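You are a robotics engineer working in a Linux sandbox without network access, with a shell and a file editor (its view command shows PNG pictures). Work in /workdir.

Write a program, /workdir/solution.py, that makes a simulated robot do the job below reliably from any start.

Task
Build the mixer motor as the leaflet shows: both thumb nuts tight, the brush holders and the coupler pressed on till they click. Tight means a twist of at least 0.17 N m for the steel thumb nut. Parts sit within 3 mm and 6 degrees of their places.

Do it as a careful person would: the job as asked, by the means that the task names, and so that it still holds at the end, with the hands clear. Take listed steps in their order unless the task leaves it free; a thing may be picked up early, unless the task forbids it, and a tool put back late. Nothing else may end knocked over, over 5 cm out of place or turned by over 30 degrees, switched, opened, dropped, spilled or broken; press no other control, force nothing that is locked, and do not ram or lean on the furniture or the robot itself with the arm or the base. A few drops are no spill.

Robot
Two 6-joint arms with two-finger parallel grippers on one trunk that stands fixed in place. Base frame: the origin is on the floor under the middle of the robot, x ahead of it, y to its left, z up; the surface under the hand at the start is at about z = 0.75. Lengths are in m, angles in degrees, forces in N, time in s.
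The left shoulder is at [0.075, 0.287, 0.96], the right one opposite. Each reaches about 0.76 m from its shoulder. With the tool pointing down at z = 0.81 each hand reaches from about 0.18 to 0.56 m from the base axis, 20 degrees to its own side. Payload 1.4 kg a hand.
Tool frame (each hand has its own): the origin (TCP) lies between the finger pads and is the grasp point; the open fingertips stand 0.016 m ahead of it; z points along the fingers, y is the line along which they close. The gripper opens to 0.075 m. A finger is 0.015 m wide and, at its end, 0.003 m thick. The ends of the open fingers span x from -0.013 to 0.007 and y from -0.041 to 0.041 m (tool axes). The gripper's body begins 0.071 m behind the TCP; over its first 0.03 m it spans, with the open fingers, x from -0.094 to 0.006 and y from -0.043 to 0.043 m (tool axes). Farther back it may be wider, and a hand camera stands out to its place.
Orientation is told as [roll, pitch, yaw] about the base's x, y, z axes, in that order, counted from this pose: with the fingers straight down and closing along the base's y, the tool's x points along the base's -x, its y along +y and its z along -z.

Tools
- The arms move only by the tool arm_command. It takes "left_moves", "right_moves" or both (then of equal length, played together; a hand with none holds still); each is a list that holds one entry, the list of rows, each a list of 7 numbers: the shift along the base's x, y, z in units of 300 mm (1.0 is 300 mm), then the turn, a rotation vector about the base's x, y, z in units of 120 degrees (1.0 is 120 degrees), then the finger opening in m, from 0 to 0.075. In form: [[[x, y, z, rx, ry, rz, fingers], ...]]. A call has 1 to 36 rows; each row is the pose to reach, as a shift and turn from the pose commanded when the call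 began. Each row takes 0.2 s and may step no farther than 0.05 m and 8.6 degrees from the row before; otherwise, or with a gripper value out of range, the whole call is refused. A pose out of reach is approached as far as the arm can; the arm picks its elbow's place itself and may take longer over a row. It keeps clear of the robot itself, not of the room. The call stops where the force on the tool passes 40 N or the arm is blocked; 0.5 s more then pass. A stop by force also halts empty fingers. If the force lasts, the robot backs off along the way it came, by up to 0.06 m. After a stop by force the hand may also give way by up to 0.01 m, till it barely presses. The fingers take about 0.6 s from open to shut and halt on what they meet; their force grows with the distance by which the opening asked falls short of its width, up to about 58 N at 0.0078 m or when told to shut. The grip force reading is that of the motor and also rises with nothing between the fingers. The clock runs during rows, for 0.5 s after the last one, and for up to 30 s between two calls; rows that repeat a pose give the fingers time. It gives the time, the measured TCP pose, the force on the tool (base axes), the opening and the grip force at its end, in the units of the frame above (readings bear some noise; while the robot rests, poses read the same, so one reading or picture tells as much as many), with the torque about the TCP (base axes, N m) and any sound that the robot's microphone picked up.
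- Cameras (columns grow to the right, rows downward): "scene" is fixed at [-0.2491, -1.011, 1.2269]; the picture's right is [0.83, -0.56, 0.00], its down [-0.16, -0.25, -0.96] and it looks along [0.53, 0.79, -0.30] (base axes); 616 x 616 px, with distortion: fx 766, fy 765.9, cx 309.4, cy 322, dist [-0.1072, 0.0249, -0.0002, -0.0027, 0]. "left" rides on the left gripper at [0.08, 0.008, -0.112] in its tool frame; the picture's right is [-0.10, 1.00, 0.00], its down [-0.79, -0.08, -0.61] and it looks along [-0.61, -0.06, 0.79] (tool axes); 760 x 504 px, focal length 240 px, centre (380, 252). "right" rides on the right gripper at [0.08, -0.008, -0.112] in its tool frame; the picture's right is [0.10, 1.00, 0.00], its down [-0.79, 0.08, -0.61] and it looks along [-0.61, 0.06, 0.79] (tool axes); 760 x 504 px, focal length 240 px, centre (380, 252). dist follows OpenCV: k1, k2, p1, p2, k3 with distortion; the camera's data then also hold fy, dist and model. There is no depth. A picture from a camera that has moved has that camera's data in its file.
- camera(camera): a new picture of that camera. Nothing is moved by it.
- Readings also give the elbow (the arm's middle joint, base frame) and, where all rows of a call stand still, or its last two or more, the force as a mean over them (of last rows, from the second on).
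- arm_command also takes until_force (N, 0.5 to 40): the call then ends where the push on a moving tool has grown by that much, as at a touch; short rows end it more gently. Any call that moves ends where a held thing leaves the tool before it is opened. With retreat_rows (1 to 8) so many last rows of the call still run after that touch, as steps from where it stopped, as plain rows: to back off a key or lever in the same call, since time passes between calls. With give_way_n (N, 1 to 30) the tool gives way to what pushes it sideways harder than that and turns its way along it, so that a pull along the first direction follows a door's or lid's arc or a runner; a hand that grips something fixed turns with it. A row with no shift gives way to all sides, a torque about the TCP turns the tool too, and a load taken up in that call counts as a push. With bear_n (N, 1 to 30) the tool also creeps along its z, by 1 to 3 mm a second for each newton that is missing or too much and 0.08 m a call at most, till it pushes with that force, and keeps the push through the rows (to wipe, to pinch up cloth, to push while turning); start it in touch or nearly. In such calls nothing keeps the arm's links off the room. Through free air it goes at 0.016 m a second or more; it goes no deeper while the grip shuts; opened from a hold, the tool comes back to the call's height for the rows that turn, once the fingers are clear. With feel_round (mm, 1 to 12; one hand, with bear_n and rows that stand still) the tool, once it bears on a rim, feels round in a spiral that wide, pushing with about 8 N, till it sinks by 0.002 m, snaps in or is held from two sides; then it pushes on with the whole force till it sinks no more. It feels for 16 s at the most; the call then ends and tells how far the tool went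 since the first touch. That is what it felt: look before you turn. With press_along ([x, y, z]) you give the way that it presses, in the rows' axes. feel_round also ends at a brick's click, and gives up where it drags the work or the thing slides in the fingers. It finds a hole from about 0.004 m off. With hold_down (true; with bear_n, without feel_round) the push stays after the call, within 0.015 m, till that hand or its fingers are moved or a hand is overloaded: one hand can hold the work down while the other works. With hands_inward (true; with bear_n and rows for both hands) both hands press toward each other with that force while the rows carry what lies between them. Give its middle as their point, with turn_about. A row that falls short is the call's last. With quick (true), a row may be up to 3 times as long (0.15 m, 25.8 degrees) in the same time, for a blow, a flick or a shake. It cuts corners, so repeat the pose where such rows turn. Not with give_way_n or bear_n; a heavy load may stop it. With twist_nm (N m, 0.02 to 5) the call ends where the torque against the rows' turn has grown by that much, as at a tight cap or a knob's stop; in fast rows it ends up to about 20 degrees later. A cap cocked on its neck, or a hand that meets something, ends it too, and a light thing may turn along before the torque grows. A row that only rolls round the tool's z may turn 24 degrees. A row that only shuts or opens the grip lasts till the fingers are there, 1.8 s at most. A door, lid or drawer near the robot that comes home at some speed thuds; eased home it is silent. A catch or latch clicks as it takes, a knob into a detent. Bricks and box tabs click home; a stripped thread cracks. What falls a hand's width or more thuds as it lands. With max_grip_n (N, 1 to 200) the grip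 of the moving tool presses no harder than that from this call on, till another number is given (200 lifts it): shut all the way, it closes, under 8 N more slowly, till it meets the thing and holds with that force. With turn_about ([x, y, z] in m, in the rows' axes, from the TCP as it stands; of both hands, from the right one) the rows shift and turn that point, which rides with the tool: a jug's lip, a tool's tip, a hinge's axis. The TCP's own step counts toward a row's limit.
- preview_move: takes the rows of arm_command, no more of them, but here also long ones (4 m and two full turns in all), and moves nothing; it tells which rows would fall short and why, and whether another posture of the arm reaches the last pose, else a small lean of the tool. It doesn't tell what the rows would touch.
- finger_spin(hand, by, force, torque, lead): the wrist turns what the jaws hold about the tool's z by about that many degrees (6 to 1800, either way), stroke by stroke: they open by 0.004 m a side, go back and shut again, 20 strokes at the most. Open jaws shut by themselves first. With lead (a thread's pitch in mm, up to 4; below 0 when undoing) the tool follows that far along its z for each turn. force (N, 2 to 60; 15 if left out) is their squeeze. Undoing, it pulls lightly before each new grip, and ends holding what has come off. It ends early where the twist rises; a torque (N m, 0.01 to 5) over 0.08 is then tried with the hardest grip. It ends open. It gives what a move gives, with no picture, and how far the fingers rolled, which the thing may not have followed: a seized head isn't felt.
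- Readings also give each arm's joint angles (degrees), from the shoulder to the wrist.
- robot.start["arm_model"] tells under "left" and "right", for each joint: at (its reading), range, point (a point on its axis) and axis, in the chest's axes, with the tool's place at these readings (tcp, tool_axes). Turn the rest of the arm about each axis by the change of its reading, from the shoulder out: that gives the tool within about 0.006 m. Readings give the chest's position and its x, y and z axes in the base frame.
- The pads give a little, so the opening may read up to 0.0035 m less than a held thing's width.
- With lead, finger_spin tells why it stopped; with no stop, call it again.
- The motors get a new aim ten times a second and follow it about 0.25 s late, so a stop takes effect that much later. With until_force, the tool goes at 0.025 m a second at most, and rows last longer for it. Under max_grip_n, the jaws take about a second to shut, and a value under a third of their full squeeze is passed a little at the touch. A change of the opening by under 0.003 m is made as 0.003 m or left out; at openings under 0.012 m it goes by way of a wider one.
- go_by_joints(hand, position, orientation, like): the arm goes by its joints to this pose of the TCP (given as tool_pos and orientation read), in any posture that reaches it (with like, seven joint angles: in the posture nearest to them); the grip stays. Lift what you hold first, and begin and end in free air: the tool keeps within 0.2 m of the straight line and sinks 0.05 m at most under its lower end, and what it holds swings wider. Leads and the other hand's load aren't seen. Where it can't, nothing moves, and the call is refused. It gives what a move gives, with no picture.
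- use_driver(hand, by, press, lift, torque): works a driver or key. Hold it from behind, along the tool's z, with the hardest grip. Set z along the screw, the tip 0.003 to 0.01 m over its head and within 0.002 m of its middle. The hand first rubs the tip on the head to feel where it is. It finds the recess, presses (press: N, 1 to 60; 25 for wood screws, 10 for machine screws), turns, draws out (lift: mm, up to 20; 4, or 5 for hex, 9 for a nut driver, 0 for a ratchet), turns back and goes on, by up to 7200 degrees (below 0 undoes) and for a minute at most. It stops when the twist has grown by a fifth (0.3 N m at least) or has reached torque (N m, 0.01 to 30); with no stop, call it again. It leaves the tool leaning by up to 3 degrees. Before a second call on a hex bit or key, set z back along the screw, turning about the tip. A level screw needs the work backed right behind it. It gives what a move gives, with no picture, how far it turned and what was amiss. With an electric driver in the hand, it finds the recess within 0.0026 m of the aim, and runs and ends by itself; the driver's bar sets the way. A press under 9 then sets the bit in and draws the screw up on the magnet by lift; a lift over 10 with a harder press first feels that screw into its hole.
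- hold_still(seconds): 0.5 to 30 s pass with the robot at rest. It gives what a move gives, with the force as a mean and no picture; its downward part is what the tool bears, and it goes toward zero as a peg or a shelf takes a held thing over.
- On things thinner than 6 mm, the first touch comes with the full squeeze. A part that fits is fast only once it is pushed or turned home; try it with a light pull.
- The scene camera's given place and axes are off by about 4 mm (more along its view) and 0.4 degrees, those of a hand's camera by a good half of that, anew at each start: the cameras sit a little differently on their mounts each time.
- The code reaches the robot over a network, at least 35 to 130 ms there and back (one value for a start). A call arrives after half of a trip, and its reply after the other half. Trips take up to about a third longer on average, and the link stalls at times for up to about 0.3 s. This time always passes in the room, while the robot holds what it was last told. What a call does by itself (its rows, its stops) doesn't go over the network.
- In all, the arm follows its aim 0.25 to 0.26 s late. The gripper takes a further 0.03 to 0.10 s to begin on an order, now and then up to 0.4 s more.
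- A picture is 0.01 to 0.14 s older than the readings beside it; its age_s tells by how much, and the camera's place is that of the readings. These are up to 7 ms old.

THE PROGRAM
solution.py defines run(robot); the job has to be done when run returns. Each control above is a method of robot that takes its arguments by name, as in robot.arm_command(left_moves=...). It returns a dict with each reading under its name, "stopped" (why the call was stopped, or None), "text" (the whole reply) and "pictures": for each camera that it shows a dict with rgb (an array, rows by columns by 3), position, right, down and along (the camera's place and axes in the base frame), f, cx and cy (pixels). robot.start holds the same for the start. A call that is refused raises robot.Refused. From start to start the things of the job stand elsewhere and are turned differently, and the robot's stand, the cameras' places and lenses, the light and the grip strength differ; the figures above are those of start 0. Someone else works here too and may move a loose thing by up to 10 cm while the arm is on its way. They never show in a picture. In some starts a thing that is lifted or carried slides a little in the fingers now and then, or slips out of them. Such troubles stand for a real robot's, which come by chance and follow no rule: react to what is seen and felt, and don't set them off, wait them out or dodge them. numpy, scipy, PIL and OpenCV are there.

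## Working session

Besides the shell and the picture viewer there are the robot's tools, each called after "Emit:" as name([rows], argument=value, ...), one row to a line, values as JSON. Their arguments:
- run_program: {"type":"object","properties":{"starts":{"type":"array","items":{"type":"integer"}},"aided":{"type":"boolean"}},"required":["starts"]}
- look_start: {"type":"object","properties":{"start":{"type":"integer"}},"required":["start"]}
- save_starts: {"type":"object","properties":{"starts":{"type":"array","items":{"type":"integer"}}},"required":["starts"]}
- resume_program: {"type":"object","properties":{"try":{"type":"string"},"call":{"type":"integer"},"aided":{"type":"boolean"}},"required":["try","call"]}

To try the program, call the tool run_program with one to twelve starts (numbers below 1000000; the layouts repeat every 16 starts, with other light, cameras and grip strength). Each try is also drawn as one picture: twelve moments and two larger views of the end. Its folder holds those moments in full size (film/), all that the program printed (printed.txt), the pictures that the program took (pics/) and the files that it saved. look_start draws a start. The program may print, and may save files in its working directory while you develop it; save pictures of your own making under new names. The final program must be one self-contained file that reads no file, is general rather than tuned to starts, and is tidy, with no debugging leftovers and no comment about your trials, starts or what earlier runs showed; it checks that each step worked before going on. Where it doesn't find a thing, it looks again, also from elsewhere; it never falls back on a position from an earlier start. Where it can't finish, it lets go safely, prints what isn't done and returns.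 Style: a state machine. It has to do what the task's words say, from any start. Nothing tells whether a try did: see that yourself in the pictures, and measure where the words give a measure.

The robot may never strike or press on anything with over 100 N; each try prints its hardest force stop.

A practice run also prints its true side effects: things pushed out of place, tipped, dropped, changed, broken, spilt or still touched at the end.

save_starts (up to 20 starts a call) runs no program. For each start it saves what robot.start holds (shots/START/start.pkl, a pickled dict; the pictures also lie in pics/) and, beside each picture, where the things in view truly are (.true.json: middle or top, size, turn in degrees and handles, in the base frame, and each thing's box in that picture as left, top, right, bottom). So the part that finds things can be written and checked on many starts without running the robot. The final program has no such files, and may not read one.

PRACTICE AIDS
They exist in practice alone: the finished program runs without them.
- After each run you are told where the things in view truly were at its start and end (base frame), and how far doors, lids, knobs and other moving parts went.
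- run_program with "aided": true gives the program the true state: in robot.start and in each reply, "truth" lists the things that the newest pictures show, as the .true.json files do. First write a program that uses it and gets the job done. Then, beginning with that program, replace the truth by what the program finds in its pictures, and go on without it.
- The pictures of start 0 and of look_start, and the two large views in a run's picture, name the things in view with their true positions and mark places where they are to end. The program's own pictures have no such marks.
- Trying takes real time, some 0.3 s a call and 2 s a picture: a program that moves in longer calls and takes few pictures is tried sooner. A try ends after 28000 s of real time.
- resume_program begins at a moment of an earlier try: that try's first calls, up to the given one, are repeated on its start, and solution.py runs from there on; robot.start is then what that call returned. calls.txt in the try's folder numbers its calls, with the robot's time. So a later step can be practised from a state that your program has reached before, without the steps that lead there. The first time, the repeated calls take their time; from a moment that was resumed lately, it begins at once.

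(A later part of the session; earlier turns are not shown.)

```bash
cd /workdir; cat src/e_view.py src/f_calibrate.py src/g_fit.py src/h_find.py
```

```text
# ---------------------------------------------------------------- pictures

TONE_SCALE = 8000.0
TONES = (np.log(np.arange(256) + 30.0) * TONE_SCALE).astype(np.uint16)
VIEW_SLACK = np.array([0.4, 0.45, 0.3, 0.06, 0.06, 0.12])       # mm and degrees that a calibration leaves open


class View:
    """A picture of a hand camera, with the place that it was taken from."""

    def __init__(self, picture, calibration, joints, opening):
        self.rgb = np.ascontiguousarray(picture["rgb"], np.uint8)
        self.focal, self.centre = picture["f"], np.array([picture["cx"], picture["cy"]]) - 0.5
        self.hand, self.joints, self.opening = calibration.hand, joints, opening
        self.mount = calibration.mount
        self.camera = calibration.tool_at(joints) @ self.mount

    @property
    def eye(self):
        return self.camera[:3, 3]

    @property
    def tool(self):
        return self.camera @ inverse(self.mount)

    def local(self, points):
        return (points - self.eye) @ self.camera[:3, :3]

    def project(self, points):
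        local = self.local(points)
        return self.focal * local[..., :2] / np.maximum(local[..., 2:], 0.005) + self.centre

    def slopes(self, points):
        """How the pixels of points move when these are shifted: [point, pixel axis, base axis]."""
        local = self.local(points)
        depth = np.maximum(local[:, 2], 0.005)[:, None, None]
        axes = self.camera[:3, :3].T
        return self.focal * (axes[:2] - local[:, :2, None] / depth * axes[2]) / depth

    def rays(self, pixels):
        return np.c_[(pixels - self.centre) / self.focal, np.ones(len(pixels))] @ self.camera[:3, :3].T

    def covers(self, points):
        pixels = self.project(points)
        size = np.array(self.rgb.shape[1::-1])
        return (self.local(points)[..., 2] > 0.02) & (pixels > 3).all(-1) & (pixels < size - 4).all(-1)

    def sees(self, points):
        """In the picture and beside the gripper."""
        seen = self.covers(points)
        pixels = self.project(points[seen]).astype(int)
        seen[seen] = self.open_field[pixels[:, 1], pixels[:, 0]] > 0
        return seen

    def behind(self, points, things):
        """Which points the gripper or one of the things hides."""
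        to_tool = inverse(self.tool)
        out = hidden(self.mount[:3, 3], carry(to_tool, points), gripper_solids(round(self.opening / MM)), -1.0 * MM)
        for thing in things:
            to_thing = inverse(thing.pose)
            out |= hidden(carry(to_thing, self.eye), carry(to_thing, points), thing.kind.shape.solids, -0.3 * MM)
        return out

    @cached_property
    def open_field(self):
        mask = np.full(self.rgb.shape[:2], 255, np.uint8)
        for piece in gripper_pieces(self.opening):
            corners = self.project(carry(self.tool, np.maximum(piece, [-1, -1, -0.15])))
            cv2.fillConvexPoly(mask, cv2.convexHull(corners.round().astype(np.int32)), 0)
        return cv2.erode(mask, np.ones((15, 15), np.uint8))

    @cached_property
    def tones(self):
        return cv2.GaussianBlur(TONES[self.rgb], (0, 0), 0.6)

    @cached_property
    def edgels(self):
        """Pixel, normal (as an angle) and weight of every point on an edge."""
        gx, gy = (cv2.Scharr(self.tones, cv2.CV_32F, *d, scale=1 / 16 / TONE_SCALE) for d in ((1, 0), (0, 1)))
        total = np.ones((1, 3), np.float32) / 3
        xx, yy, xy = (cv2.transform(term, total) for term in (gx * gx, gy * gy, gx * gy))
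        strength = np.sqrt(np.hypot(xx - yy, 2 * xy))
        floor = max(0.03, 3 * np.median(strength[::5, ::5]))
        rows, columns = np.nonzero(strength[1:-1, 1:-1] > floor)
        at = rows + 1, columns + 1
        normal = 0.5 * np.arctan2(2 * xy[at], xx[at] - yy[at])
        pixels, across = np.c_[at[1], at[0]].astype(np.float32), np.c_[np.cos(normal), np.sin(normal)]
        before, here, after = sample(strength, pixels - across), strength[at], sample(strength, pixels + across)
        ridge = (here > before) & (here >= after)
        pixels += across * (0.5 * (before - after) / np.minimum(before + after - 2 * here, -1e-6))[:, None]
        weight = here ** 2 / (here ** 2 + (2 * floor) ** 2)
        return pixels[ridge], normal[ridge], weight[ridge]

    @cached_property
    def edge_field(self):
        """Per pixel, the edges near it as a vector at twice their normal's angle."""
        return gather(*self.edgels, self.rgb.shape[:2], 1.0)

    def colours(self, points):
        return sample(self.rgb, self.project(points)).astype(float)


def sample(image, pixels):
    flat = pixels.reshape(-1, 2).astype(np.float32)
    padded = np.zeros((-(-(len(flat) + 1) // 256) * 256, 2), np.float32)
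    padded[:len(flat)] = flat
    values = cv2.remap(image, padded.reshape(-1, 256, 2), None, cv2.INTER_LINEAR, borderMode=cv2.BORDER_REPLICATE)
    return values.reshape((-1,) + image.shape[2:])[:len(flat)].reshape(pixels.shape[:-1] + image.shape[2:])


def gather(spots, normal, weight, size, blur):
    """Edge points as a field of doubled-angle vectors; a clear line gives length 1."""
    corner = np.floor(spots).astype(int)
    keep = (corner >= 0).all(1) & (corner < np.array(size[::-1]) - 1).all(1)
    corner, share, normal, weight = corner[keep], (spots - corner)[keep], normal[keep], weight[keep]
    index = (corner[:, 1] * size[1] + corner[:, 0])[:, None] + [0, 1, size[1], size[1] + 1]
    shares = (np.c_[1 - share[:, 1], share[:, 1]][:, :, None] * np.c_[1 - share[:, 0], share[:, 0]][:, None]).reshape(-1, 4)
    field = np.dstack([np.bincount(index.ravel(), (shares * (weight * wave(2 * normal))[:, None]).ravel(),
                                   size[0] * size[1]).reshape(size) for wave in (np.cos, np.sin)])
    return cv2.GaussianBlur(field.astype(np.float32), (0, 0), blur) * float(np.sqrt(2 * np.pi * (blur ** 2 + 1 / 6)))


# ---------------------------------------------------------------- calibration from the survey's pictures

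def find_tracks(views):
    """Spots seen in several views: view index, spot index and pixel of each sighting."""
    sift = cv2.SIFT_create(1100, contrastThreshold=0.012, enable_precise_upscale=True)
    pixels, looks = [], []
    for view in views:
        keys, look = sift.detectAndCompute(cv2.cvtColor(view.rgb, cv2.COLOR_RGB2GRAY), view.open_field)
        pixels.append(np.array([key.pt for key in keys]).reshape(-1, 2))
        looks.append(np.sqrt(look / look.sum(1, keepdims=True)) if keys else np.zeros((0, 128), np.float32))
    first = np.cumsum([0] + [len(p) for p in pixels])
    rays = [unit(view.rays(p)) for view, p in zip(views, pixels)]
    links = [np.zeros((0, 2), int)]
    for i, j in zip(*np.triu_indices(len(views), 1)):
        if length(views[i].eye - views[j].eye) > 0.45 or min(len(pixels[i]), len(pixels[j])) < 12:
            continue
        likeness = looks[i] @ looks[j].T
        a, b = np.arange(len(likeness)), likeness.argmax(1)
        mutual, best = likeness.argmax(0)[b] == a, likeness[a, b]
        likeness[a, b] = 0
        meet = np.abs(np.cross(rays[i], rays[j][b]) @ unit(views[j].eye - views[i].eye)) < 0.13
        keep = mutual & meet & (1 - best < 0.6 * (1 - likeness.max(1)))
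        if keep.sum() >= 12:
            a, b = a[keep], b[keep]
            flat = [(pixels[k][m] - views[k].centre) / views[k].focal for k, m in ((i, a), (j, b))]
            fits = cv2.findEssentialMat(*flat, np.eye(3), cv2.RANSAC, 0.99, 0.8 / views[i].focal, 200)[1]
            if fits is not None and fits.sum() >= 10:
                links.append(np.c_[a + first[i], b + first[j]][fits.ravel() > 0])
    links = np.vstack(links)
    spot = connected_components(sparse.coo_matrix((np.ones(len(links)), links.T), (first[-1],) * 2), False)[1]
    seen_in = np.repeat(np.arange(len(views)), np.diff(first))
    view_count = np.bincount(np.unique(np.c_[spot, seen_in], axis=0)[:, 0])
    keep = ((view_count >= 2) & (view_count >= 0.85 * np.bincount(spot)))[spot]
    return seen_in[keep], np.unique(spot[keep], return_inverse=True)[1], np.vstack(pixels)[keep]


def summed(index, values, count):
    return (sparse.csr_matrix((np.ones(len(index)), (index, np.arange(len(index)))), (count, len(index)))
            @ values.reshape(len(index), -1)).reshape((count,) + values.shape[1:])


def adjust_cameras(views, calibrations, information, pull):
    """One Gauss-Newton step on the views' places and the arms' calibrations, given what the pictures ask
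    of the places (in mm and degrees). Returns the places' steps."""
    count, size = 6 * len(views), len(Calibration.SPREAD)
    H, g = np.zeros((count + 2 * size,) * 2), np.zeros(count + 2 * size)
    H[:count, :count], g[:count] = information, pull
    columns = {hand: count + k * size + np.arange(size) for k, hand in enumerate(SIDES)}
    for hand, own in columns.items():
        values = calibrations[hand].values
        H[own, own] += Calibration.SPREAD ** -2
        g[own] += (Calibration.USUAL - values) / Calibration.SPREAD ** 2
        taken = [i for i, view in enumerate(views) if view.hand == hand]
        if not taken:
            continue
        joints = np.array([views[i].joints for i in taken])
        trials = [Calibration(hand, values + step) for step in np.vstack([np.zeros(size), 1e-3 * np.eye(size)])]
        expected, *varied = (trial.tool_at(joints) @ trial.mount for trial in trials)
        slopes = np.stack([gap(expected, other) / STEP * 1e3 for other in varied], -1)
        misses = gap(expected, np.array([views[i].camera for i in taken])) / STEP
        for i, slope, miss in zip(taken, slopes, misses):
            J, used = np.c_[-np.eye(6), slope] / VIEW_SLACK[:, None], np.r_[6 * i + np.arange(6), own]
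            H[np.ix_(used, used)] += J.T @ J
            g[used] += J.T @ (miss / VIEW_SLACK)
    step = np.linalg.solve(H, g)
    for hand, own in columns.items():
        calibrations[hand] = Calibration(hand, calibrations[hand].values + step[own])
    steps = step[:count].reshape(-1, 6)
    for view, own in zip(views, steps):
        view.camera, view.mount = nudged(view.camera, own * STEP), calibrations[view.hand].mount
    return steps


def calibrate_by_spots(views, calibrations):
    """Bundle adjustment on textured spots. Returns the well-known spots, and what they tell of the views' places."""
    seen_in, spot, pixels = find_tracks(views)
    count, groups = spot.max() + 1, [seen_in == i for i in range(len(views))]
    block_rows = 6 * seen_in[:, None, None] + np.arange(6)[:, None] + np.zeros(3, int)
    block_columns = 3 * spot[:, None, None] + np.arange(3) + np.zeros((6, 1), int)

    def blocks(values):
        return sparse.csr_matrix((values.ravel(), (block_rows.ravel(), block_columns.ravel())),
                                 (6 * len(views), 3 * count))

    def each(function, values):
        return np.concatenate([function(view, values[group]) for view, group in zip(views, groups)])

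    for tolerance in (12, 5, 2, 1, 0.7, 0.7):
        eyes, rays = np.array([view.eye for view in views])[seen_in], unit(each(View.rays, pixels))
        across = np.eye(3) - rays[:, :, None] * rays[:, None] + 1e-6 * np.eye(3)
        places = np.linalg.solve(summed(spot, across, count), summed(spot, across @ (eyes + rays)[..., None], count))[..., 0]
        for _ in range(3):
            points = places[spot]
            miss = pixels - each(View.project, points)
            weight = (each(View.local, points)[:, 2] > 0.05) / (1 + (length(miss) / tolerance) ** 2) / tolerance ** 2
            to_point = each(View.slopes, points) * MM
            arms = (points - np.array([view.eye for view in views])[seen_in]) / MM
            to_view = -np.dstack([to_point, np.cross(arms[:, None], to_point) * np.radians(1)])
            point_T, view_T = (np.swapaxes(J, 1, 2) * weight[:, None, None] for J in (to_point, to_view))
            V = summed(spot, point_T @ to_point, count) + 1e-5 * np.eye(3)
            point_pull = summed(spot, point_T @ miss[..., None], count)[..., 0]
            V, link = np.linalg.inv(V), view_T @ to_point
            W, Y = blocks(link), blocks(link @ V[spot])
            information = (sparse.block_diag(summed(seen_in, view_T @ to_view, len(views))) - Y @ W.T).toarray()
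            pull = summed(seen_in, view_T @ miss[..., None], len(views)).ravel() - Y @ point_pull.ravel()
            steps = adjust_cameras(views, calibrations, information, pull)
            places += (V @ (point_pull - (W.T @ steps.ravel()).reshape(-1, 3))[..., None])[..., 0] * MM
    agree = np.bincount(spot, length(miss) < 1.0)
    sure = (agree >= np.maximum(2, 0.7 * np.bincount(spot))) & (np.trace(V, axis1=1, axis2=2) < 5 ** 2)
    return places[sure], (information, pull - information @ steps.ravel())


# ---------------------------------------------------------------- fitting models to pictures

ON_BENCH = np.array([20, 20, 0.3, 0.1, 0.1, 20.0])      # how far a pose may be off, in mm and degrees


class Sighting:
    """The edges of one thing that should show in one view."""

    def __init__(self, view, thing, others=()):
        self.view, shape = view, thing.kind.shape
        points, tangents = shape.outline(carry(inverse(thing.pose), view.eye))
        placed = carry(thing.pose, points)
        keep = view.covers(placed)
        if keep.any():
            keep[keep] = ~view.behind(placed[keep], in_line(view.eye, thing, others))
        self.share = keep.mean()
        self.points, self.tangents = points[keep], tangents[keep]
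        run = (view.slopes(placed[keep]) @ (self.tangents @ thing.pose[:3, :3].T)[..., None])[..., 0]
        self.weights = np.minimum(length(run) * shape.spacing * MM / 2.5, 1)
        self.along = unit(run)
        self.across = self.along[:, ::-1] * [1, -1]
        self.size = self.weights.sum()

    def scores(self, poses):
        """For each pose, how much of the outline lies on edges of the right direction."""
        pick = slice(None, None, len(self.points) // 120 + 1)
        field = sample(self.view.edge_field, self.view.project(carry(poses, self.points[pick])))
        x, y = self.across[pick].T
        return (field * np.c_[x * x - y * y, 2 * x * y]).sum(-1) @ self.weights[pick] * pick.step

    def misses(self, T, reach):
        """Pixels from each model point to the edge that fits it best, and how clear that edge is."""
        steps = np.arange(-reach - 1, reach + 1.01, 0.5)
        line = self.view.project(carry(T, self.points))[:, None] + steps[:, None] * self.across[:, None]
        tones = sum(sample(self.view.tones, line + k * self.along[:, None]) / 3 / TONE_SCALE for k in (-0.8, 0, 0.8))
        slope = length(tones[:, 2:] - tones[:, :-2])
        before, here, after = slope[:, :-2], slope[:, 1:-1], slope[:, 2:]
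        miss = steps[2:-2] + 0.25 * (before - after) / np.minimum(before + after - 2 * here, -1e-9)
        clear = ((here > before) & (here >= after)) * here ** 2 / (here ** 2 + 0.07 ** 2)
        best = np.arange(len(miss)), (clear * here ** 0.3 * np.exp(-0.5 * (miss / (0.6 * reach)) ** 2)).argmax(1)
        return np.clip(miss[best], -reach, reach), clear[best]

    def terms(self, T, reach):
        """Normal equations for a step (mm, degrees) of T."""
        miss, clear = self.misses(T, reach)
        placed = carry(T, self.points)
        J = (self.across[:, None] @ self.view.slopes(placed))[:, 0]
        J = np.c_[J, np.cross(placed - T[:3, 3], J)] * STEP
        weighted = J.T * (self.weights * clear / (1 + (miss / (0.3 * reach)) ** 2))
        return weighted @ J, weighted @ miss

    def match(self, T):
        """The weight of the model points that lie on an edge, beyond those that would by chance."""
        miss, clear = self.misses(T, 2.5)
        close = max(0.6, 0.4 * MM * self.view.focal / self.view.local(T[:3, 3])[2])
        return self.weights @ (clear * (1.4 * np.exp(-0.5 * (miss / close) ** 2) - 0.4))


def in_line(eye, thing, others):
    """Those of the others that may stand between eye and thing."""
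    sight, found = thing.middle - eye, []
    for other in others:
        to_other = other.middle - eye
        along = np.clip(to_other @ sight / (sight @ sight), 0, 1)
        if other is not thing and length(to_other - along * sight) < other.kind.extent + thing.kind.extent:
            found.append(other)
    return found


def sightings(thing, views, others=(), most=6):
    """The views that show most of the thing."""
    near = [view for view in views if view.local(thing.middle)[2] > 0.03 and length(view.eye - thing.middle) < 0.6]
    found = [Sighting(view, thing, others) for view in near if view.covers(thing.skin[::5]).any()]
    return sorted((s for s in found if s.size > 4 and s.share > 0.25), key=lambda s: -s.size)[:most]


def refine(thing, seen, spread, reaches=(3, 2.5, 2, 1.5, 1.5), expected=None, axes=np.eye(3)):
    """Moves the thing onto the edges seen. spread, in the given axes, tells how far it may be from expected."""
    expected = thing.pose if expected is None else expected
    frame = np.kron(np.eye(2), axes)
    prior, slack = frame @ np.diag(spread ** -2.0) @ frame.T, np.diag(VIEW_SLACK[:3] ** -2)
    shifts = np.zeros((len(seen), 3))
    for reach in reaches:
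        H, g, own = prior.copy(), prior @ (gap(thing.pose, expected) / STEP), []
        for sighting, shift in zip(seen, shifts):
            Hv, gv = sighting.terms(shifted(thing.pose, shift * MM), reach)
            K = np.linalg.solve(Hv[:3, :3] + slack, np.c_[Hv[:3], gv[:3] - slack @ shift]) * (len(seen) > 1)
            H, g = H + Hv - Hv[:, :3] @ K[:, :6], g + gv - Hv[:, :3] @ K[:, 6]
            own.append(K)
        step = np.linalg.solve(H, g)
        thing.pose = nudged(thing.pose, step * STEP)
        shifts += [K[:, 6] - K[:, :6] @ step for K in own]
    matches = [s.match(shifted(thing.pose, shift * MM)) for s, shift in zip(seen, shifts)]
    return sum(matches) / sum(s.size for s in seen)


def steps_grid(*axes):
    """All pose steps that combine the given values (mm and degrees)."""
    return np.stack(np.meshgrid(*axes, indexing="ij"), -1).reshape(-1, 6) * STEP


def either_way(limit, step):
    return step * np.arange(-round(limit / step), round(limit / step) + 1)


def best_of(poses, seen):
    return poses[np.argmax(sum(sighting.scores(poses) for sighting in seen))]


def relocate(thing, views, others=(), reach=6.0):
    """Finds a thing on the bench near where it is thought to be. Returns how well it matches (0 to 1)."""
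    seen = sightings(thing, views, others)
    if not seen:
        return 0.0
    fine = np.degrees(1.5 * MM / thing.kind.radius)
    turns = either_way(min(3 * fine, 20), fine) if thing.turns else [0]
    shifts = either_way(reach, 1.0 if reach < 8 else 1.5)
    thing.pose = best_of(nudged(thing.settled, steps_grid(shifts, shifts, [0], [0], [0], turns)), seen[:3])
    return refine(thing, sightings(thing, [s.view for s in seen], others) or seen, ON_BENCH)


def calibrate_by_things(views, calibrations, things, earlier):
    """Bundle adjustment on the things' edges, on top of the earlier equations: it ties the views to the bench."""
    seen = [sightings(thing, views, things, 8) for thing in things]
    moved = np.zeros(6 * len(views))
    for reach in (2.5, 2, 1.5, 1.5):
        information, pull, solutions = earlier[0].copy(), earlier[1] - earlier[0] @ moved, []
        for thing, own in zip(things, seen):
            H, link = np.diag(ON_BENCH ** -2.0), np.zeros((len(moved), 6))
            g = H @ (gap(thing.pose, thing.settled) / STEP)
            for sighting in own:
                Hv, gv = sighting.terms(thing.pose, reach)
                lever, at = -np.eye(6), 6 * views.index(sighting.view) + np.arange(6)
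                lever[:3, 3:] = np.cross(np.eye(3), thing.pose[:3, 3] - sighting.view.eye) * np.radians(1) / MM
                information[np.ix_(at, at)] += lever.T @ Hv @ lever
                pull[at] += lever.T @ gv
                H, g, link[at] = H + Hv, g + gv, lever.T @ Hv
            solutions.append(np.linalg.solve(H, np.c_[link.T, g]))
            information, pull = information - link @ solutions[-1][:, :-1], pull - link @ solutions[-1][:, -1]
        steps = adjust_cameras(views, calibrations, information, pull).ravel()
        moved += steps
        for thing, solution in zip(things, solutions):
            thing.pose = nudged(thing.pose, (solution[:, -1] - solution[:, :-1] @ steps) * STEP)


# ---------------------------------------------------------------- finding things on the bench

WORK_AREA = np.array([[0.15, -0.58], [0.74, 0.58]])
FOUND = 0.22        # a thing counts as seen from this rating on


class Relief:
    """The edges of several views, laid onto level planes over an area of the bench."""

    CELL = 2 * MM
    RIM = 56        # cells added all round, so that a thing may reach beyond the area

    def __init__(self, views, area):
        self.corner = area[0] - self.RIM * self.CELL
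        self.inner = np.ceil((area[1] - area[0]) / self.CELL).astype(int)
        self.size = self.inner + 2 * self.RIM
        cells = np.stack(np.meshgrid(*map(np.arange, self.size)), -1)[::4, ::4]
        ground = np.dstack([self.corner + cells * self.CELL, np.full(cells.shape[:2], BENCH + 0.012)])
        cover = sum(view.sees(ground) * self.trust(view, ground) for view in views) + 0.15
        self.cover = cv2.resize(cv2.blur(cover, (3, 3)).astype(np.float32), tuple(self.size))[..., None]
        self.edges, self.levels = [np.concatenate(part) for part in zip(*map(self.edges_of, views))], {}

    @staticmethod
    def trust(view, points):
        """Rises to 1 with the number of pixels on a square millimetre."""
        depth = np.maximum(view.local(points)[..., 2], 0.02)
        return np.minimum((view.focal * 1.2 * MM) ** 2 * (view.eye[2] - BENCH) / depth ** 3, 1)

    def edges_of(self, view):
        """Each edge point's place on the bench, its shift for a metre of height, its normal and its weight."""
        pixels, normal, weight = view.edgels
        rays, beside = view.rays(pixels), view.rays(pixels + np.c_[-np.sin(normal), np.cos(normal)])
        keep = (rays[:, 2] < -0.25) & (view.open_field[pixels[:, 1].astype(int), pixels[:, 0].astype(int)] > 0)
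        slant, next_slant = (r[keep, :2] / r[keep, 2:] for r in (rays, beside))
        height = view.eye[2] - BENCH
        spots, run = view.eye[:2] - slant * height, (next_slant - slant) * height
        weight = weight[keep] * length(run) / self.CELL * self.trust(view, np.c_[spots, np.full(len(spots), BENCH)])
        near = (spots > self.corner).all(1) & (spots < self.corner + self.size * self.CELL).all(1)
        keep = near & (length(spots - view.eye[:2]) < 0.45)
        return spots[keep], slant[keep], np.arctan2(run[keep, 1], run[keep, 0]), weight[keep]

    def level(self, k):
        if k not in self.levels:
            spots, slant, direction, weight = self.edges
            cells = (spots + slant * k * self.CELL - self.corner) / self.CELL
            field = gather(cells, direction, weight, tuple(self.size[::-1]), 0.55) / self.cover
            self.levels[k] = cv2.split(field)
        return self.levels[k]

    def sweep(self, kind, T):
        """For each cell, how well the level edges of a thing lying like T over that cell fit."""
        points, tangents = kind.shape.outline(carry(inverse(T), [0.002, 0.001, BENCH + 2]))
        points, tangents = carry(T, points) - BENCH * UP, tangents @ T[:3, :3].T
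        flat = np.flatnonzero((np.abs(tangents[:, 2]) < 0.5) & (points[:, 2] > 2 * MM))
        flat = flat[np.linspace(0, len(flat) - 1, min(len(flat), 56)).astype(int)]
        total = np.zeros(self.inner[::-1], np.float32)
        for (i, j, k), (x, y) in zip(np.round(points[flat] / self.CELL).astype(int), unit(tangents[flat, :2])):
            for field, share in zip(self.level(k), (x * x - y * y, 2 * x * y)):
                cv2.scaleAdd(field[self.RIM + j:, self.RIM + i:][:self.inner[1], :self.inner[0]], share, total, total)
        return total / len(flat)

    def candidates(self, kind, rest, count):
        """Things of the kind, resting so, where they fit best."""
        period = kind.period if rest[0] != 90 else 180 if kind.reversible else 360
        yaws = spaced(0, period, min(np.degrees(3 * MM / kind.extent), 15))[:-1] if period else [0]
        best, best_yaw = np.full(self.inner[::-1], -1, np.float32), np.zeros(self.inner[::-1], np.float32)
        for yaw in yaws:
            total = self.sweep(kind, kind.resting(rest, yaw, (0, 0)))
            best_yaw[total > best] = yaw
            np.maximum(best, total, out=best)
        rows, columns = np.nonzero((best >= cv2.dilate(best, np.ones((9, 9), np.uint8))) & (best > 0.04))
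        order = np.argsort(-best[rows, columns])[:count]
        spots = self.corner + (np.c_[columns, rows][order] + self.RIM) * self.CELL
        return [Thing(kind, kind.resting(rest, yaw, spot), rest) for yaw, spot in zip(best_yaw[rows, columns][order], spots)]


def colour_fit(thing, views, others=()):
    """How like the thing's own colour its marked places look (0 to 1)."""
    shape, fits = thing.kind.shape, []
    if shape.marks is None:
        return 1.0
    marks = carry(thing.pose, shape.marks)
    for view in views:
        shown = (view.covers(marks) & ~hidden(carry(inverse(thing.pose), view.eye), shape.marks, shape.solids, MM)
                 & ~view.behind(marks, in_line(view.eye, thing, others)))
        if shown.any():
            red, green, blue = np.log((np.median(view.colours(marks[shown]), 0) + 5) / (shape.colour + 5))
            fits.append(np.exp(-0.5 * ((green / 0.6) ** 2 + ((red - green) / 0.22) ** 2 + ((green - blue) / 0.27) ** 2)))
    return np.mean(fits) if fits else 0.5


def rate(thing, views, others=(), reach=3.0):
    """Settles the thing where it fits best nearby and rates it by edges and colour."""
    match = relocate(thing, views, others, reach)
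    if match < FOUND:
        return match / 2
    return match * (0.4 + 0.6 * colour_fit(thing, [s.view for s in sightings(thing, views, others)], others))


def overlap(a, b):
    """Whether one of two things reaches well into the other."""
    if b.kind is BOARD and a.rest not in a.kind.rests:
        return False
    if length(a.middle - b.middle) > a.kind.extent + b.kind.extent:
        return False
    return any(depth_in(carry(inverse(p.pose), np.vstack([q.skin, q.middle])), p.kind.shape.solids).max() > 2 * MM
               for p, q in ((a, b), (b, a)))


def depth_in(points, solids):
    """How deep each point lies in the solids; outside them, about minus its distance."""
    return np.max([-(points @ planes[:, :3].T + planes[:, 3]).max(-1) for planes in solids], 0)


def search(wanted, views, known, area=WORK_AREA, any_rest=False):
    """Looks for things of the wanted kinds beside the known ones, the large ones first."""
    relief, found = Relief(views, area), []
    for group in (KINDS[:2], KINDS[2:6], KINDS[6:]):
        rated, taken = [], known + found
        planks = [(board, Relief(views, bounds(board.skin))) for board in taken if board.kind is BOARD]
        for kind in (kind for kind in group if kind in wanted):
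            for tip, lift in kind.rests if any_rest else kind.rests[:1]:
                things = relief.candidates(kind, (tip, lift), 3 * kind.count + 2 * len(wanted) // 3)
                things += [thing for board, plank in planks for thing in plank.candidates(kind, (tip, lift + PLANK), 2)
                           if within(thing.middle, area) and stands_over(thing, board)]
                rated += [(rate(thing, views, taken), thing) for thing in things if not crowded(thing, taken)]
        for rating, thing in sorted(rated, key=lambda pair: -pair[0]):
            room = sum(other.kind is thing.kind for other in found) < wanted.count(thing.kind)
            if rating > FOUND and room and not crowded(thing, known + found):
                found.append(thing)
    return found


def crowded(thing, others):
    return any(overlap(thing, other) for other in others)


def stands_over(thing, board):
    return depth_in(carry(inverse(board.pose), np.append(thing.middle[:2], BENCH + 4 * MM)), board.kind.shape.solids) > -MM


def bounds(points, margin=0.0):
    return np.array([points[:, :2].min(0) - margin, points[:, :2].max(0) + margin])


def within(points, area):
    return (points[..., :2] >= area[0]).all(-1) & (points[..., :2] <= area[1]).all(-1)
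```

```bash
cd /workdir; cat src/i_hand.py src/j_world.py src/k_plan.py
```

```text
# ---------------------------------------------------------------- moving a hand

ROW_UNITS = np.r_[np.full(3, 0.3), np.full(3, np.radians(120))]
ROW_TURN = np.radians(7)
MAX_ROWS = 36


class Setback(Exception):
    """Something did not go as meant; the job goes on from a fresh look."""


def rows_needed(step, pace):
    return np.maximum(length(step[..., :3]) / pace, length(step[..., 3:]) / ROW_TURN)


def straight(start, end, pace):
    """Poses, one a row, on the straight line to end."""
    step = gap(start, end)
    count = int(rows_needed(step, pace)) + 1
    return nudged(start, step * np.arange(1, count + 1)[:, None] / count)


def swing(hand, start, end, pace):
    """Joint angles, one set a row, on the way between two postures; the ends are eased."""
    way = np.linspace(start, end, 41)
    tools = chain(hand, way)[0]
    effort = np.r_[0, np.cumsum(rows_needed(gap(tools[:-1], tools[1:]), pace) + 1e-6)]
    marks = np.linspace(0, effort[-1], int(effort[-1] + 0.5) + 2)[1:]
    marks = np.insert(marks, -1, marks[-1] - marks[0] / 4)
    return start + np.interp(marks, effort, np.linspace(0, 1, 41))[:, None] * (end - start)


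class Hand:
    """One arm: what it reads, what it was told, and what it holds."""

    def __init__(self, robot, name, calibrations):
        self.robot, self.name, self.calibrations = robot, name, calibrations
        self.clicks = 0
        self.note(robot.start)
        self.command, self.opening = self.read, min(self.width, WIDEST)
        self.lag = np.zeros(6)      # the command leads the reading by this step
        self.load = None            # the held thing, with its pose in the tool's axes

    def note(self, reply):
        turned = Rotation.from_euler("xyz", reply[f"{self.name}_orientation"], degrees=True)
        self.read = pose(turned.as_matrix() @ DOWN, reply[f"{self.name}_tool_pos"])
        self.joints = joints_for(self.name, self.read)
        self.width, self.force = reply[f"{self.name}_width"], np.array(reply[f"{self.name}_wrist_force"])
        self.stopped, self.text = reply.get("stopped"), reply.get("text", "")
        self.clicks += any(line.startswith("heard") and ("snap" in line or "click" in line) for line in self.text.splitlines())

    @property
    def calibration(self):
        return self.calibrations[self.name]

    @property
    def tool(self):
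        """Where the tool truly is."""
        return self.calibration.tool_at(self.joints)

    @property
    def held(self):
        return Thing(self.load.kind, self.tool @ self.load.pose)

    def as_read(self, T):
        return chain(self.name, self.calibration.joints_for(T))[0]

    def look(self):
        picture = self.robot.camera(camera=self.name)["pictures"][self.name]
        return View(picture, self.calibration, self.joints, float(np.clip(self.width, 0, WIDEST)))

    def send(self, commands, **options):
        """Plays commanded poses, one a row. Tells whether they all ran."""
        while len(commands):
            steps = gap(self.command, commands[:MAX_ROWS])
            count = max(1, np.cumprod(length(steps[:, 3:]) < np.radians(120)).sum())
            rows = np.c_[steps[:count] / ROW_UNITS, np.full(count, self.opening)]
            self.note(self.robot.arm_command(**{f"{self.name}_moves": [rows.tolist()]}, **options))
            if self.stopped:
                self.forget_command()
                return False
            self.command, commands = commands[count - 1], commands[count:]
        return True

    def forget_command(self):
        """After a stop the robot takes the place it has reached as its command."""
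        self.command, self.lag = self.read, np.zeros(6)

    def move_freely(self, commands):
        if not self.send(commands):
            raise Setback(f"the {self.name} hand was stopped: {self.stopped}")
        lead = gap(self.read, self.command)
        if length(lead[:3]) > 0.03:
            self.forget_command()
            raise Setback(f"the {self.name} hand fell short")
        self.lag = self.lag + 0.4 * (lead - self.lag)

    def follow(self, postures, pace=0.04):
        """Goes through free air by way of these joint angles."""
        legs = zip([joints_for(self.name, self.command)] + postures, postures)
        self.move_freely(chain(self.name, np.vstack([swing(self.name, a, b, pace) for a, b in legs]))[0])

    def aim(self, T):
        """The command that should bring the tool to T."""
        return nudged(self.as_read(T), self.lag)

    def glide(self, T, pace=0.015):
        self.move_freely(straight(self.command, self.aim(T), pace))

    def arrive(self, T, tolerance=MM, tries=4):
        """Glides to T until friction leaves the tool close enough."""
        for _ in range(tries):
            self.glide(T)
            if np.abs(gap(self.tool, T)[:3]).max() < tolerance:
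                break

    def work_to(self, T, radius=0.0, pace=MM, linger=0):
        """Goes slowly toward T against whatever it meets, circling on the way to find a hole."""
        end = self.aim(T)
        way = np.array(list(straight(self.command, end, pace)) + [end] * linger)
        rows = np.arange(len(way))
        phase, size = 1.4 * rows, radius * np.minimum(1, rows[::-1] / 4)
        self.send(shifted(way, size[:, None] * np.c_[np.cos(phase), np.sin(phase), 0 * phase]))

    def set_fingers(self, opening, rows=1, **options):
        self.opening = float(np.clip(opening, 0, WIDEST))
        self.send(np.array([self.command] * rows), **options)


# ---------------------------------------------------------------- the room as the robot knows it

FAR = 0.03      # clearances are measured up to this
WRIST = box_corners(-84, -4, 40, -280, -200)


def robot_cloud():
    """Points on the robot's own shelf, arm bases and mast."""
    shelf = [(x, y, 0.85) for x in spaced(0.08, 0.164, 0.02) for y in spaced(-0.437, 0.437, 0.012)]
    front = [(0.164, y, z) for z in (0.797, 0.815, 0.833) for y in spaced(-0.437, 0.437, 0.012)]
    posts = [(*spot, z) for at in ((0.06, 0.3), (0.06, -0.3), (0, 0))
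             for spot in ring(0.05, 10, at) for z in spaced(0.86, 1.1, 0.025)]
    return np.array(shelf + front + posts)


def leaning_plane(spots):
    """x = a + b * y + c * height of the leaflet's face, and the spots on it."""
    terms = np.c_[np.ones(len(spots)), spots[:, 1], spots[:, 2] - BENCH]
    samples = np.random.default_rng(0).integers(len(spots), size=(300, 3))
    planes = (np.linalg.pinv(terms[samples]) @ spots[samples, :1])[..., 0]
    on_plane = np.abs(planes @ terms.T - spots[:, 0]) < 4 * MM
    on_plane = on_plane[np.argmax(on_plane.sum(1) * (np.abs(planes[:, 1]) < 0.6) * (np.abs(planes[:, 2]) < 1))]
    return np.linalg.lstsq(terms[on_plane], spots[on_plane, 0], rcond=None)[0], on_plane


def clutter_cloud(spots, things):
    """Points on whatever else stands on the bench: the leaflet, a guard line beside it, and other spots."""
    skins = np.vstack([thing.skin for thing in things])
    spots = spots[(spots[:, 2] > BENCH + 0.012) & (spots[:, 2] < BENCH + 0.4) & within(spots, np.array([[0.2, -0.8], [0.95, 0.8]]))]
    spots = spots[cKDTree(skins[:, :2]).query(spots[:, :2])[0] > 0.02]
    clouds = [robot_cloud()]
    if len(spots) > 40:
        (a, b, c), on_plane = leaning_plane(spots)
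        low, high = np.percentile(spots[on_plane, 1], [1, 99]) + [-0.04, 0.04]
        y, z = (grid.ravel() for grid in np.meshgrid(spaced(low, high, 0.012), spaced(0, 0.35, 0.012)))
        clouds.append(np.c_[a + b * y + c * z, y, BENCH + z])
        y, z = (grid.ravel() for grid in np.meshgrid(spaced(-0.6, 0.6, 0.015), spaced(0, 0.11, 0.015)))
        clouds.append(np.c_[a + b * y + 0.02, y, BENCH + z][(y > high) | (z < 0.03)])
        spots = spots[~on_plane & (spots[:, 0] < a + b * spots[:, 1] + 0.06)]
    backed = cKDTree(spots).query(spots, 3)[0][:, -1] < 0.03
    clouds += [spaced(spot * [1, 1, 0] + BENCH * UP, spot, 0.012) for spot in spots[backed]]
    return np.vstack(clouds)


class Bulk:
    """The gripper, with what it holds, as convex pieces in the tool's axes."""

    def __init__(self, opening, load=None):
        pieces = gripper_pieces(opening) + CAMERA + [WRIST] + ([load.skin] if load else [])
        solids = gripper_solids(round(opening / MM)) + [half_spaces(piece) for piece in pieces[len(BODY) + 4:]]
        self.planes = np.vstack(solids).astype(np.float32)
        self.firsts = np.cumsum([0] + [len(planes) for planes in solids[:-1]])
        self.corners = np.vstack(pieces)
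        self.box = self.corners.min(0) - FAR, self.corners.max(0) + FAR

    def clearance(self, tools, cloud):
        """For each tool pose, the distance to the nearest point of the cloud."""
        corners, result = carry(tools, self.corners), np.full(len(tools), FAR)
        cloud = cloud[((cloud > corners.min((0, 1)) - FAR) & (cloud < corners.max((0, 1)) + FAR)).all(1)]
        for i, T in enumerate(tools):
            local = (cloud - T[:3, 3]) @ T[:3, :3]
            local = local[((local > self.box[0]) & (local < self.box[1])).all(1)].astype(np.float32)
            if len(local):
                outside = np.maximum.reduceat(self.planes[:, :3] @ local.T + self.planes[:, 3:], self.firsts)
                result[i] = min(result[i], outside.min())
        return result

    def height(self, tools, behind=np.inf):
        """How far the lowest corner is above the bench; only those with the tool's z under behind count."""
        return (tools[..., 2, :3] @ self.corners[self.corners[:, 2] < behind].T).min(-1) + tools[..., 2, 3] - BENCH


class World:
    """The loose parts, the motor as far as it is built, and what else is in the way."""

    def __init__(self, things, spots):
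        self.things = [thing for thing in things if thing.kind is not FRAME]
        self.motor = next(thing for thing in things if thing.kind is FRAME)
        self.fitted = []        # things with their poses in the frame's axes
        self.clutter = clutter_cloud(spots, things)
        self.area = bounds(np.array([thing.middle for thing in things]))      # surely on the bench

    def everything(self, without=None):
        return [thing for thing in self.things + [self.motor] if thing is not without]

    def cloud(self, without=None):
        return np.vstack([thing.skin for thing in self.everything(without)] + [self.clutter])

    def rebuild(self):
        shape = Shape(2.5).join(FRAME.shape, np.eye(4))
        for part in self.fitted:
            shape.join(part.kind.shape, part.pose)
        self.motor.kind = Kind("motor", shape, STUD_TOP, period=180)

    def free_spots(self, thing, reserved=np.zeros((0, 2)), count=24):
        """Well-spread places on the bench with the most room for the thing and the fingers."""
        spots = np.stack(np.meshgrid(*(spaced(a, b, 0.012) for a, b in self.area.T)), -1).reshape(-1, 2)
        room = cKDTree(np.vstack([self.cloud(thing)[:, :2], reserved])).query(spots)[0] - thing.kind.radius
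        room = np.minimum(room, 0.05) - 0.01 * np.abs(spots[:, 1])
        chosen = []
        while len(chosen) < count and room.max() > 0.018:
            chosen.append(spots[np.argmax(room)])
            room[length(spots - chosen[-1]) < 0.05] = 0
        return chosen


def raised(hand, q, height):
    """A posture near q with the tool at least this high, drawn in as far as the reach demands."""
    T = chain(hand, q)[0]
    inward = -about("z", q[0])[:, 0] * np.arange(0, 0.3, 0.01)[:, None]
    position = T[:3, 3] + max(0, height - T[2, 3]) * UP + inward
    eased = tool_axes(q[0], np.clip(q[3], 5, 35), q[4] / 2) @ about("z", -q[5])
    postures = joints_for(hand, np.stack([pose(R, position) for R in (T[:3, :3], eased)], 1).reshape(-1, 4, 4))
    detour = np.add.outer(length(inward), [0, 0.04]).ravel()
    return postures[np.argmin(detour + (joint_room(hand, postures) < 3))]


def route(hand, start, end, cloud, bulk):
    """Tool poses by which the hand gets from start to end with room to spare, going no higher than it must."""
    ends = joints_for(hand, np.array([start, end]))
    heights = (0.83, 0.87, 0.91, 0.95, 1.0)
    plans = [[]] + [[raised(hand, q, z) for q in ends] for z in heights]
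    plans += [[raised(hand, ends[0], a), raised(hand, ends.mean(0), 1.02), raised(hand, ends[1], b)]
              for a in heights[::2] for b in heights[::2]]
    best = -np.inf, None
    for plan in plans:
        postures = [ends[0]] + plan + [ends[1]]
        tools = chain(hand, np.vstack([ends[:1]] + [swing(hand, a, b, 0.015) for a, b in zip(postures, postures[1:])]))[0]
        room = np.minimum(bulk.clearance(tools, cloud), bulk.height(tools))
        gone = np.r_[0, np.cumsum(length(np.diff(tools[:, :3, 3], axis=0)))]
        needed = np.minimum(0.024, np.minimum(room[0] + 0.15 * gone, room[-1] + 0.15 * (gone[-1] - gone)))
        best = max(best, ((room - needed).min(), postures[1:]), key=lambda pair: pair[0])
        if best[0] > -2 * MM:
            break
    if best[0] < -0.016:
        raise Setback(f"the {hand} hand has no free way")
    return chain(hand, np.array(best[1]))[0]


# ---------------------------------------------------------------- choosing grasps

@dataclass(frozen=True)
class Pinch:
    """A way to hold a part, in mm: the point on its axis that is gripped, and how far ahead of the TCP that lies."""
    height: float
    depth: float
    width: float
    turn: float = 0         # 0: the fingers close along the part's y; 90: along its x
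    steepest: float = 90    # degrees by which the tool may be pitched against the part's axis
    cost: float = 0


PINCHES = {
    BEARING: [Pinch(7.5, 13, 26), Pinch(6, 12.5, 26, cost=1.0)],
    HOLDER: [Pinch(17, 11, 15.6, turn=90, steepest=32), Pinch(16, 12, 30, cost=1.0)],
    BRASS: [Pinch(29, 8, 14), Pinch(21, 12, 14, cost=1.0)],
    STATOR: [Pinch(17, 4, 56, steepest=44)],
    ARMATURE: [Pinch(100, 0, 8), Pinch(85, 6, 8, cost=1.0)],
    BLUE: [Pinch(13, 9, 14), Pinch(11, 12, 14, cost=1.0)],
    BRIDGE: [Pinch(5, 13, 38, steepest=44), Pinch(6.5, 13, 38, steepest=44, cost=1.0)],
    NUT: [Pinch(9.5, 11, 25)],
    FAN: [Pinch(11, 10, 54, steepest=44)],
    COUPLER: [Pinch(10, 10, 30)],
}
PICK_GAP, RELEASE_GAP = 9 * MM, 5 * MM      # between an open finger and the part
REGRASP_COST = 4.0


@dataclass(eq=False)
class Grasp:
    pinch: Pinch
    pitch: float

    @property
    def width(self):
        return self.pinch.width * MM

    @property
    def tool(self):
        """The tool's pose in the part's axes."""
        R = tool_axes(self.pinch.turn, self.pitch)
        return pose(R, (self.pinch.height * UP - R @ [0.5, 0, self.pinch.depth]) * MM)


@lru_cache(maxsize=None)
def grasps_of(kind):
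    pitches = np.r_[either_way(56, 4), -90, -78, -66, 66, 78, 90]
    return [Grasp(pinch, pitch) for pinch in PINCHES[kind] for pitch in pitches if abs(pitch) <= pinch.steepest]


def symmetries(kind, T):
    """The turns that leave the part, lying as at T, as it is."""
    if kind.period:
        yaws = np.arange(0, 360, kind.period)
    elif abs(T[2, 2]) > 0.9:
        yaws = np.arange(0, 360, 15)
    else:
        yaws = angle(T[2, 1], T[2, 0]) + np.array([0, 180])
    turns = pose(about("z", yaws))
    flipped = pose(about("y", 180), 2 * kind.middle)
    return np.vstack([turns, turns @ flipped]) if kind.reversible and abs(T[2, 2]) < 0.9 else turns


def shortfall(value, least, ample):
    """A cost that is 0 from ample on, 2 at least, and endless under that."""
    return np.where(value < least, np.inf, 2 * np.clip((ample - value) / (ample - least), 0, 1) ** 2)


class Placement:
    """One pose of a part, and what each grasp of each hand costs there."""

    def __init__(self, thing, rise, gap, least_room, cloud):
        self.thing, self.rise, self.gap, self.least_room, self.cloud = thing, rise, gap, least_room, cloud
        self.grasps = grasps_of(thing.kind)
        self.tools = thing.pose @ symmetries(thing.kind, thing.pose)[:, None] @ np.array([g.tool for g in self.grasps])
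        tilt = np.degrees(np.arccos(np.clip(-self.tools[..., 2, 2], -1, 1)))
        bulk = bulk_at(40)
        cost = ((tilt / 28) ** 2 + [grasp.pinch.cost / 2 for grasp in self.grasps]
                + shortfall(bulk.height(self.tools), 0, 1.5 * MM) + shortfall(bulk.height(self.tools, 0), 3 * MM, 12 * MM))
        self.costs = np.array([cost + reach_cost(hand, self.tools, rise) for hand in SIDES])
        self.best = self.costs.min(1).ravel()       # for each hand and grasp
        self.checked = False

    def check(self):
        """Adds the cost of what is in the way."""
        for pinch in PINCHES[self.thing.kind]:
            open_ = np.isfinite(self.costs).any(0) & [grasp.pinch == pinch for grasp in self.grasps]
            if open_.any():
                room = np.minimum(*(bulk_at(round(pinch.width + 2 * gap / MM)).clearance(self.tools[open_], self.cloud)
                                    for gap in (0, self.gap)))
                self.costs[:, open_] += shortfall(room, self.least_room, self.least_room + 9 * MM)
        self.best, self.checked = self.costs.min(1).ravel(), True
        return self

    def tool_for(self, choice, near=None):
        """The best tool pose for this hand and grasp; of much the same ones, that with the least turn from near."""
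        hand, grasp = divmod(choice, len(self.grasps))
        tools, costs = self.tools[:, grasp], self.costs[hand, :, grasp]
        return tools[np.argmin(costs + (0 if near is None else 0.15 * length(gap(near, tools)[:, 3:])))]


@lru_cache(maxsize=None)
def bulk_at(opening_mm):
    return Bulk(min(opening_mm * MM, WIDEST))


def reach_cost(hand, tools, rise):
    low, high = (joints_for(hand, shifted(tools, lift * UP)) for lift in (0, rise))
    room = np.minimum(joint_room(hand, low), joint_room(hand, high) + 1.5)
    return shortfall(room, 5, 16) + 0.1 * (low[..., 5] / 90) ** 2


@dataclass
class Move:
    """One carry: from where the thing is to a stop on the bench or to its seat."""
    hand: str
    grasp: Grasp
    source: Placement
    target: Placement
    choice: int
    cost: float


def plan_move(source, goals, stops):
    """The first carry of the cheapest way to one of the goals, by way of two stops at the most."""
    stops = lru_cache(stops)
    source.check()
    while True:
        direct = (source.best + np.array([goal.best for goal in goals])).min(1)
        chains = [[goals[np.argmin(direct)]]]
        if direct.min() > REGRASP_COST + 1 and stops():
            chains += stop_chains(source, goals, stops())
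        cost, best = min(((chain_cost([source] + way), way) for way in chains), key=lambda pair: pair[0])
        if not np.isfinite(cost):
            return None
        unchecked = [placement for placement in best if not placement.checked]
        if not unchecked:
            choice = int(np.argmin(source.best + best[0].best))
            hand, grasp = divmod(choice, len(source.grasps))
            return Move(list(SIDES)[hand], source.grasps[grasp], source, best[0], choice, cost)
        for placement in unchecked:
            placement.check()


def chain_cost(placements):
    return sum((a.best + b.best).min() + REGRASP_COST for a, b in zip(placements, placements[1:])) - REGRASP_COST


def stop_chains(source, goals, stops):
    """The cheapest way by one stop, and the cheapest by two."""
    at_stop = np.array([stop.best for stop in stops])
    to_stop = (source.best + at_stop).min(1)
    onward = np.array([(goal.best + at_stop).min(1) for goal in goals])
    from_stop, goal = onward.min(0), onward.argmin(0)
    only = np.argmin(to_stop + from_stop)
    arrive, leave = to_stop[:, None] + at_stop, from_stop[:, None] + at_stop
    between = np.argmin(arrive.min(0) + leave.min(0))
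    first, second = np.argmin(arrive[:, between]), np.argmin(leave[:, between])
    return [[stops[only], goals[goal[only]]], [stops[first], stops[second], goals[goal[second]]]]
```

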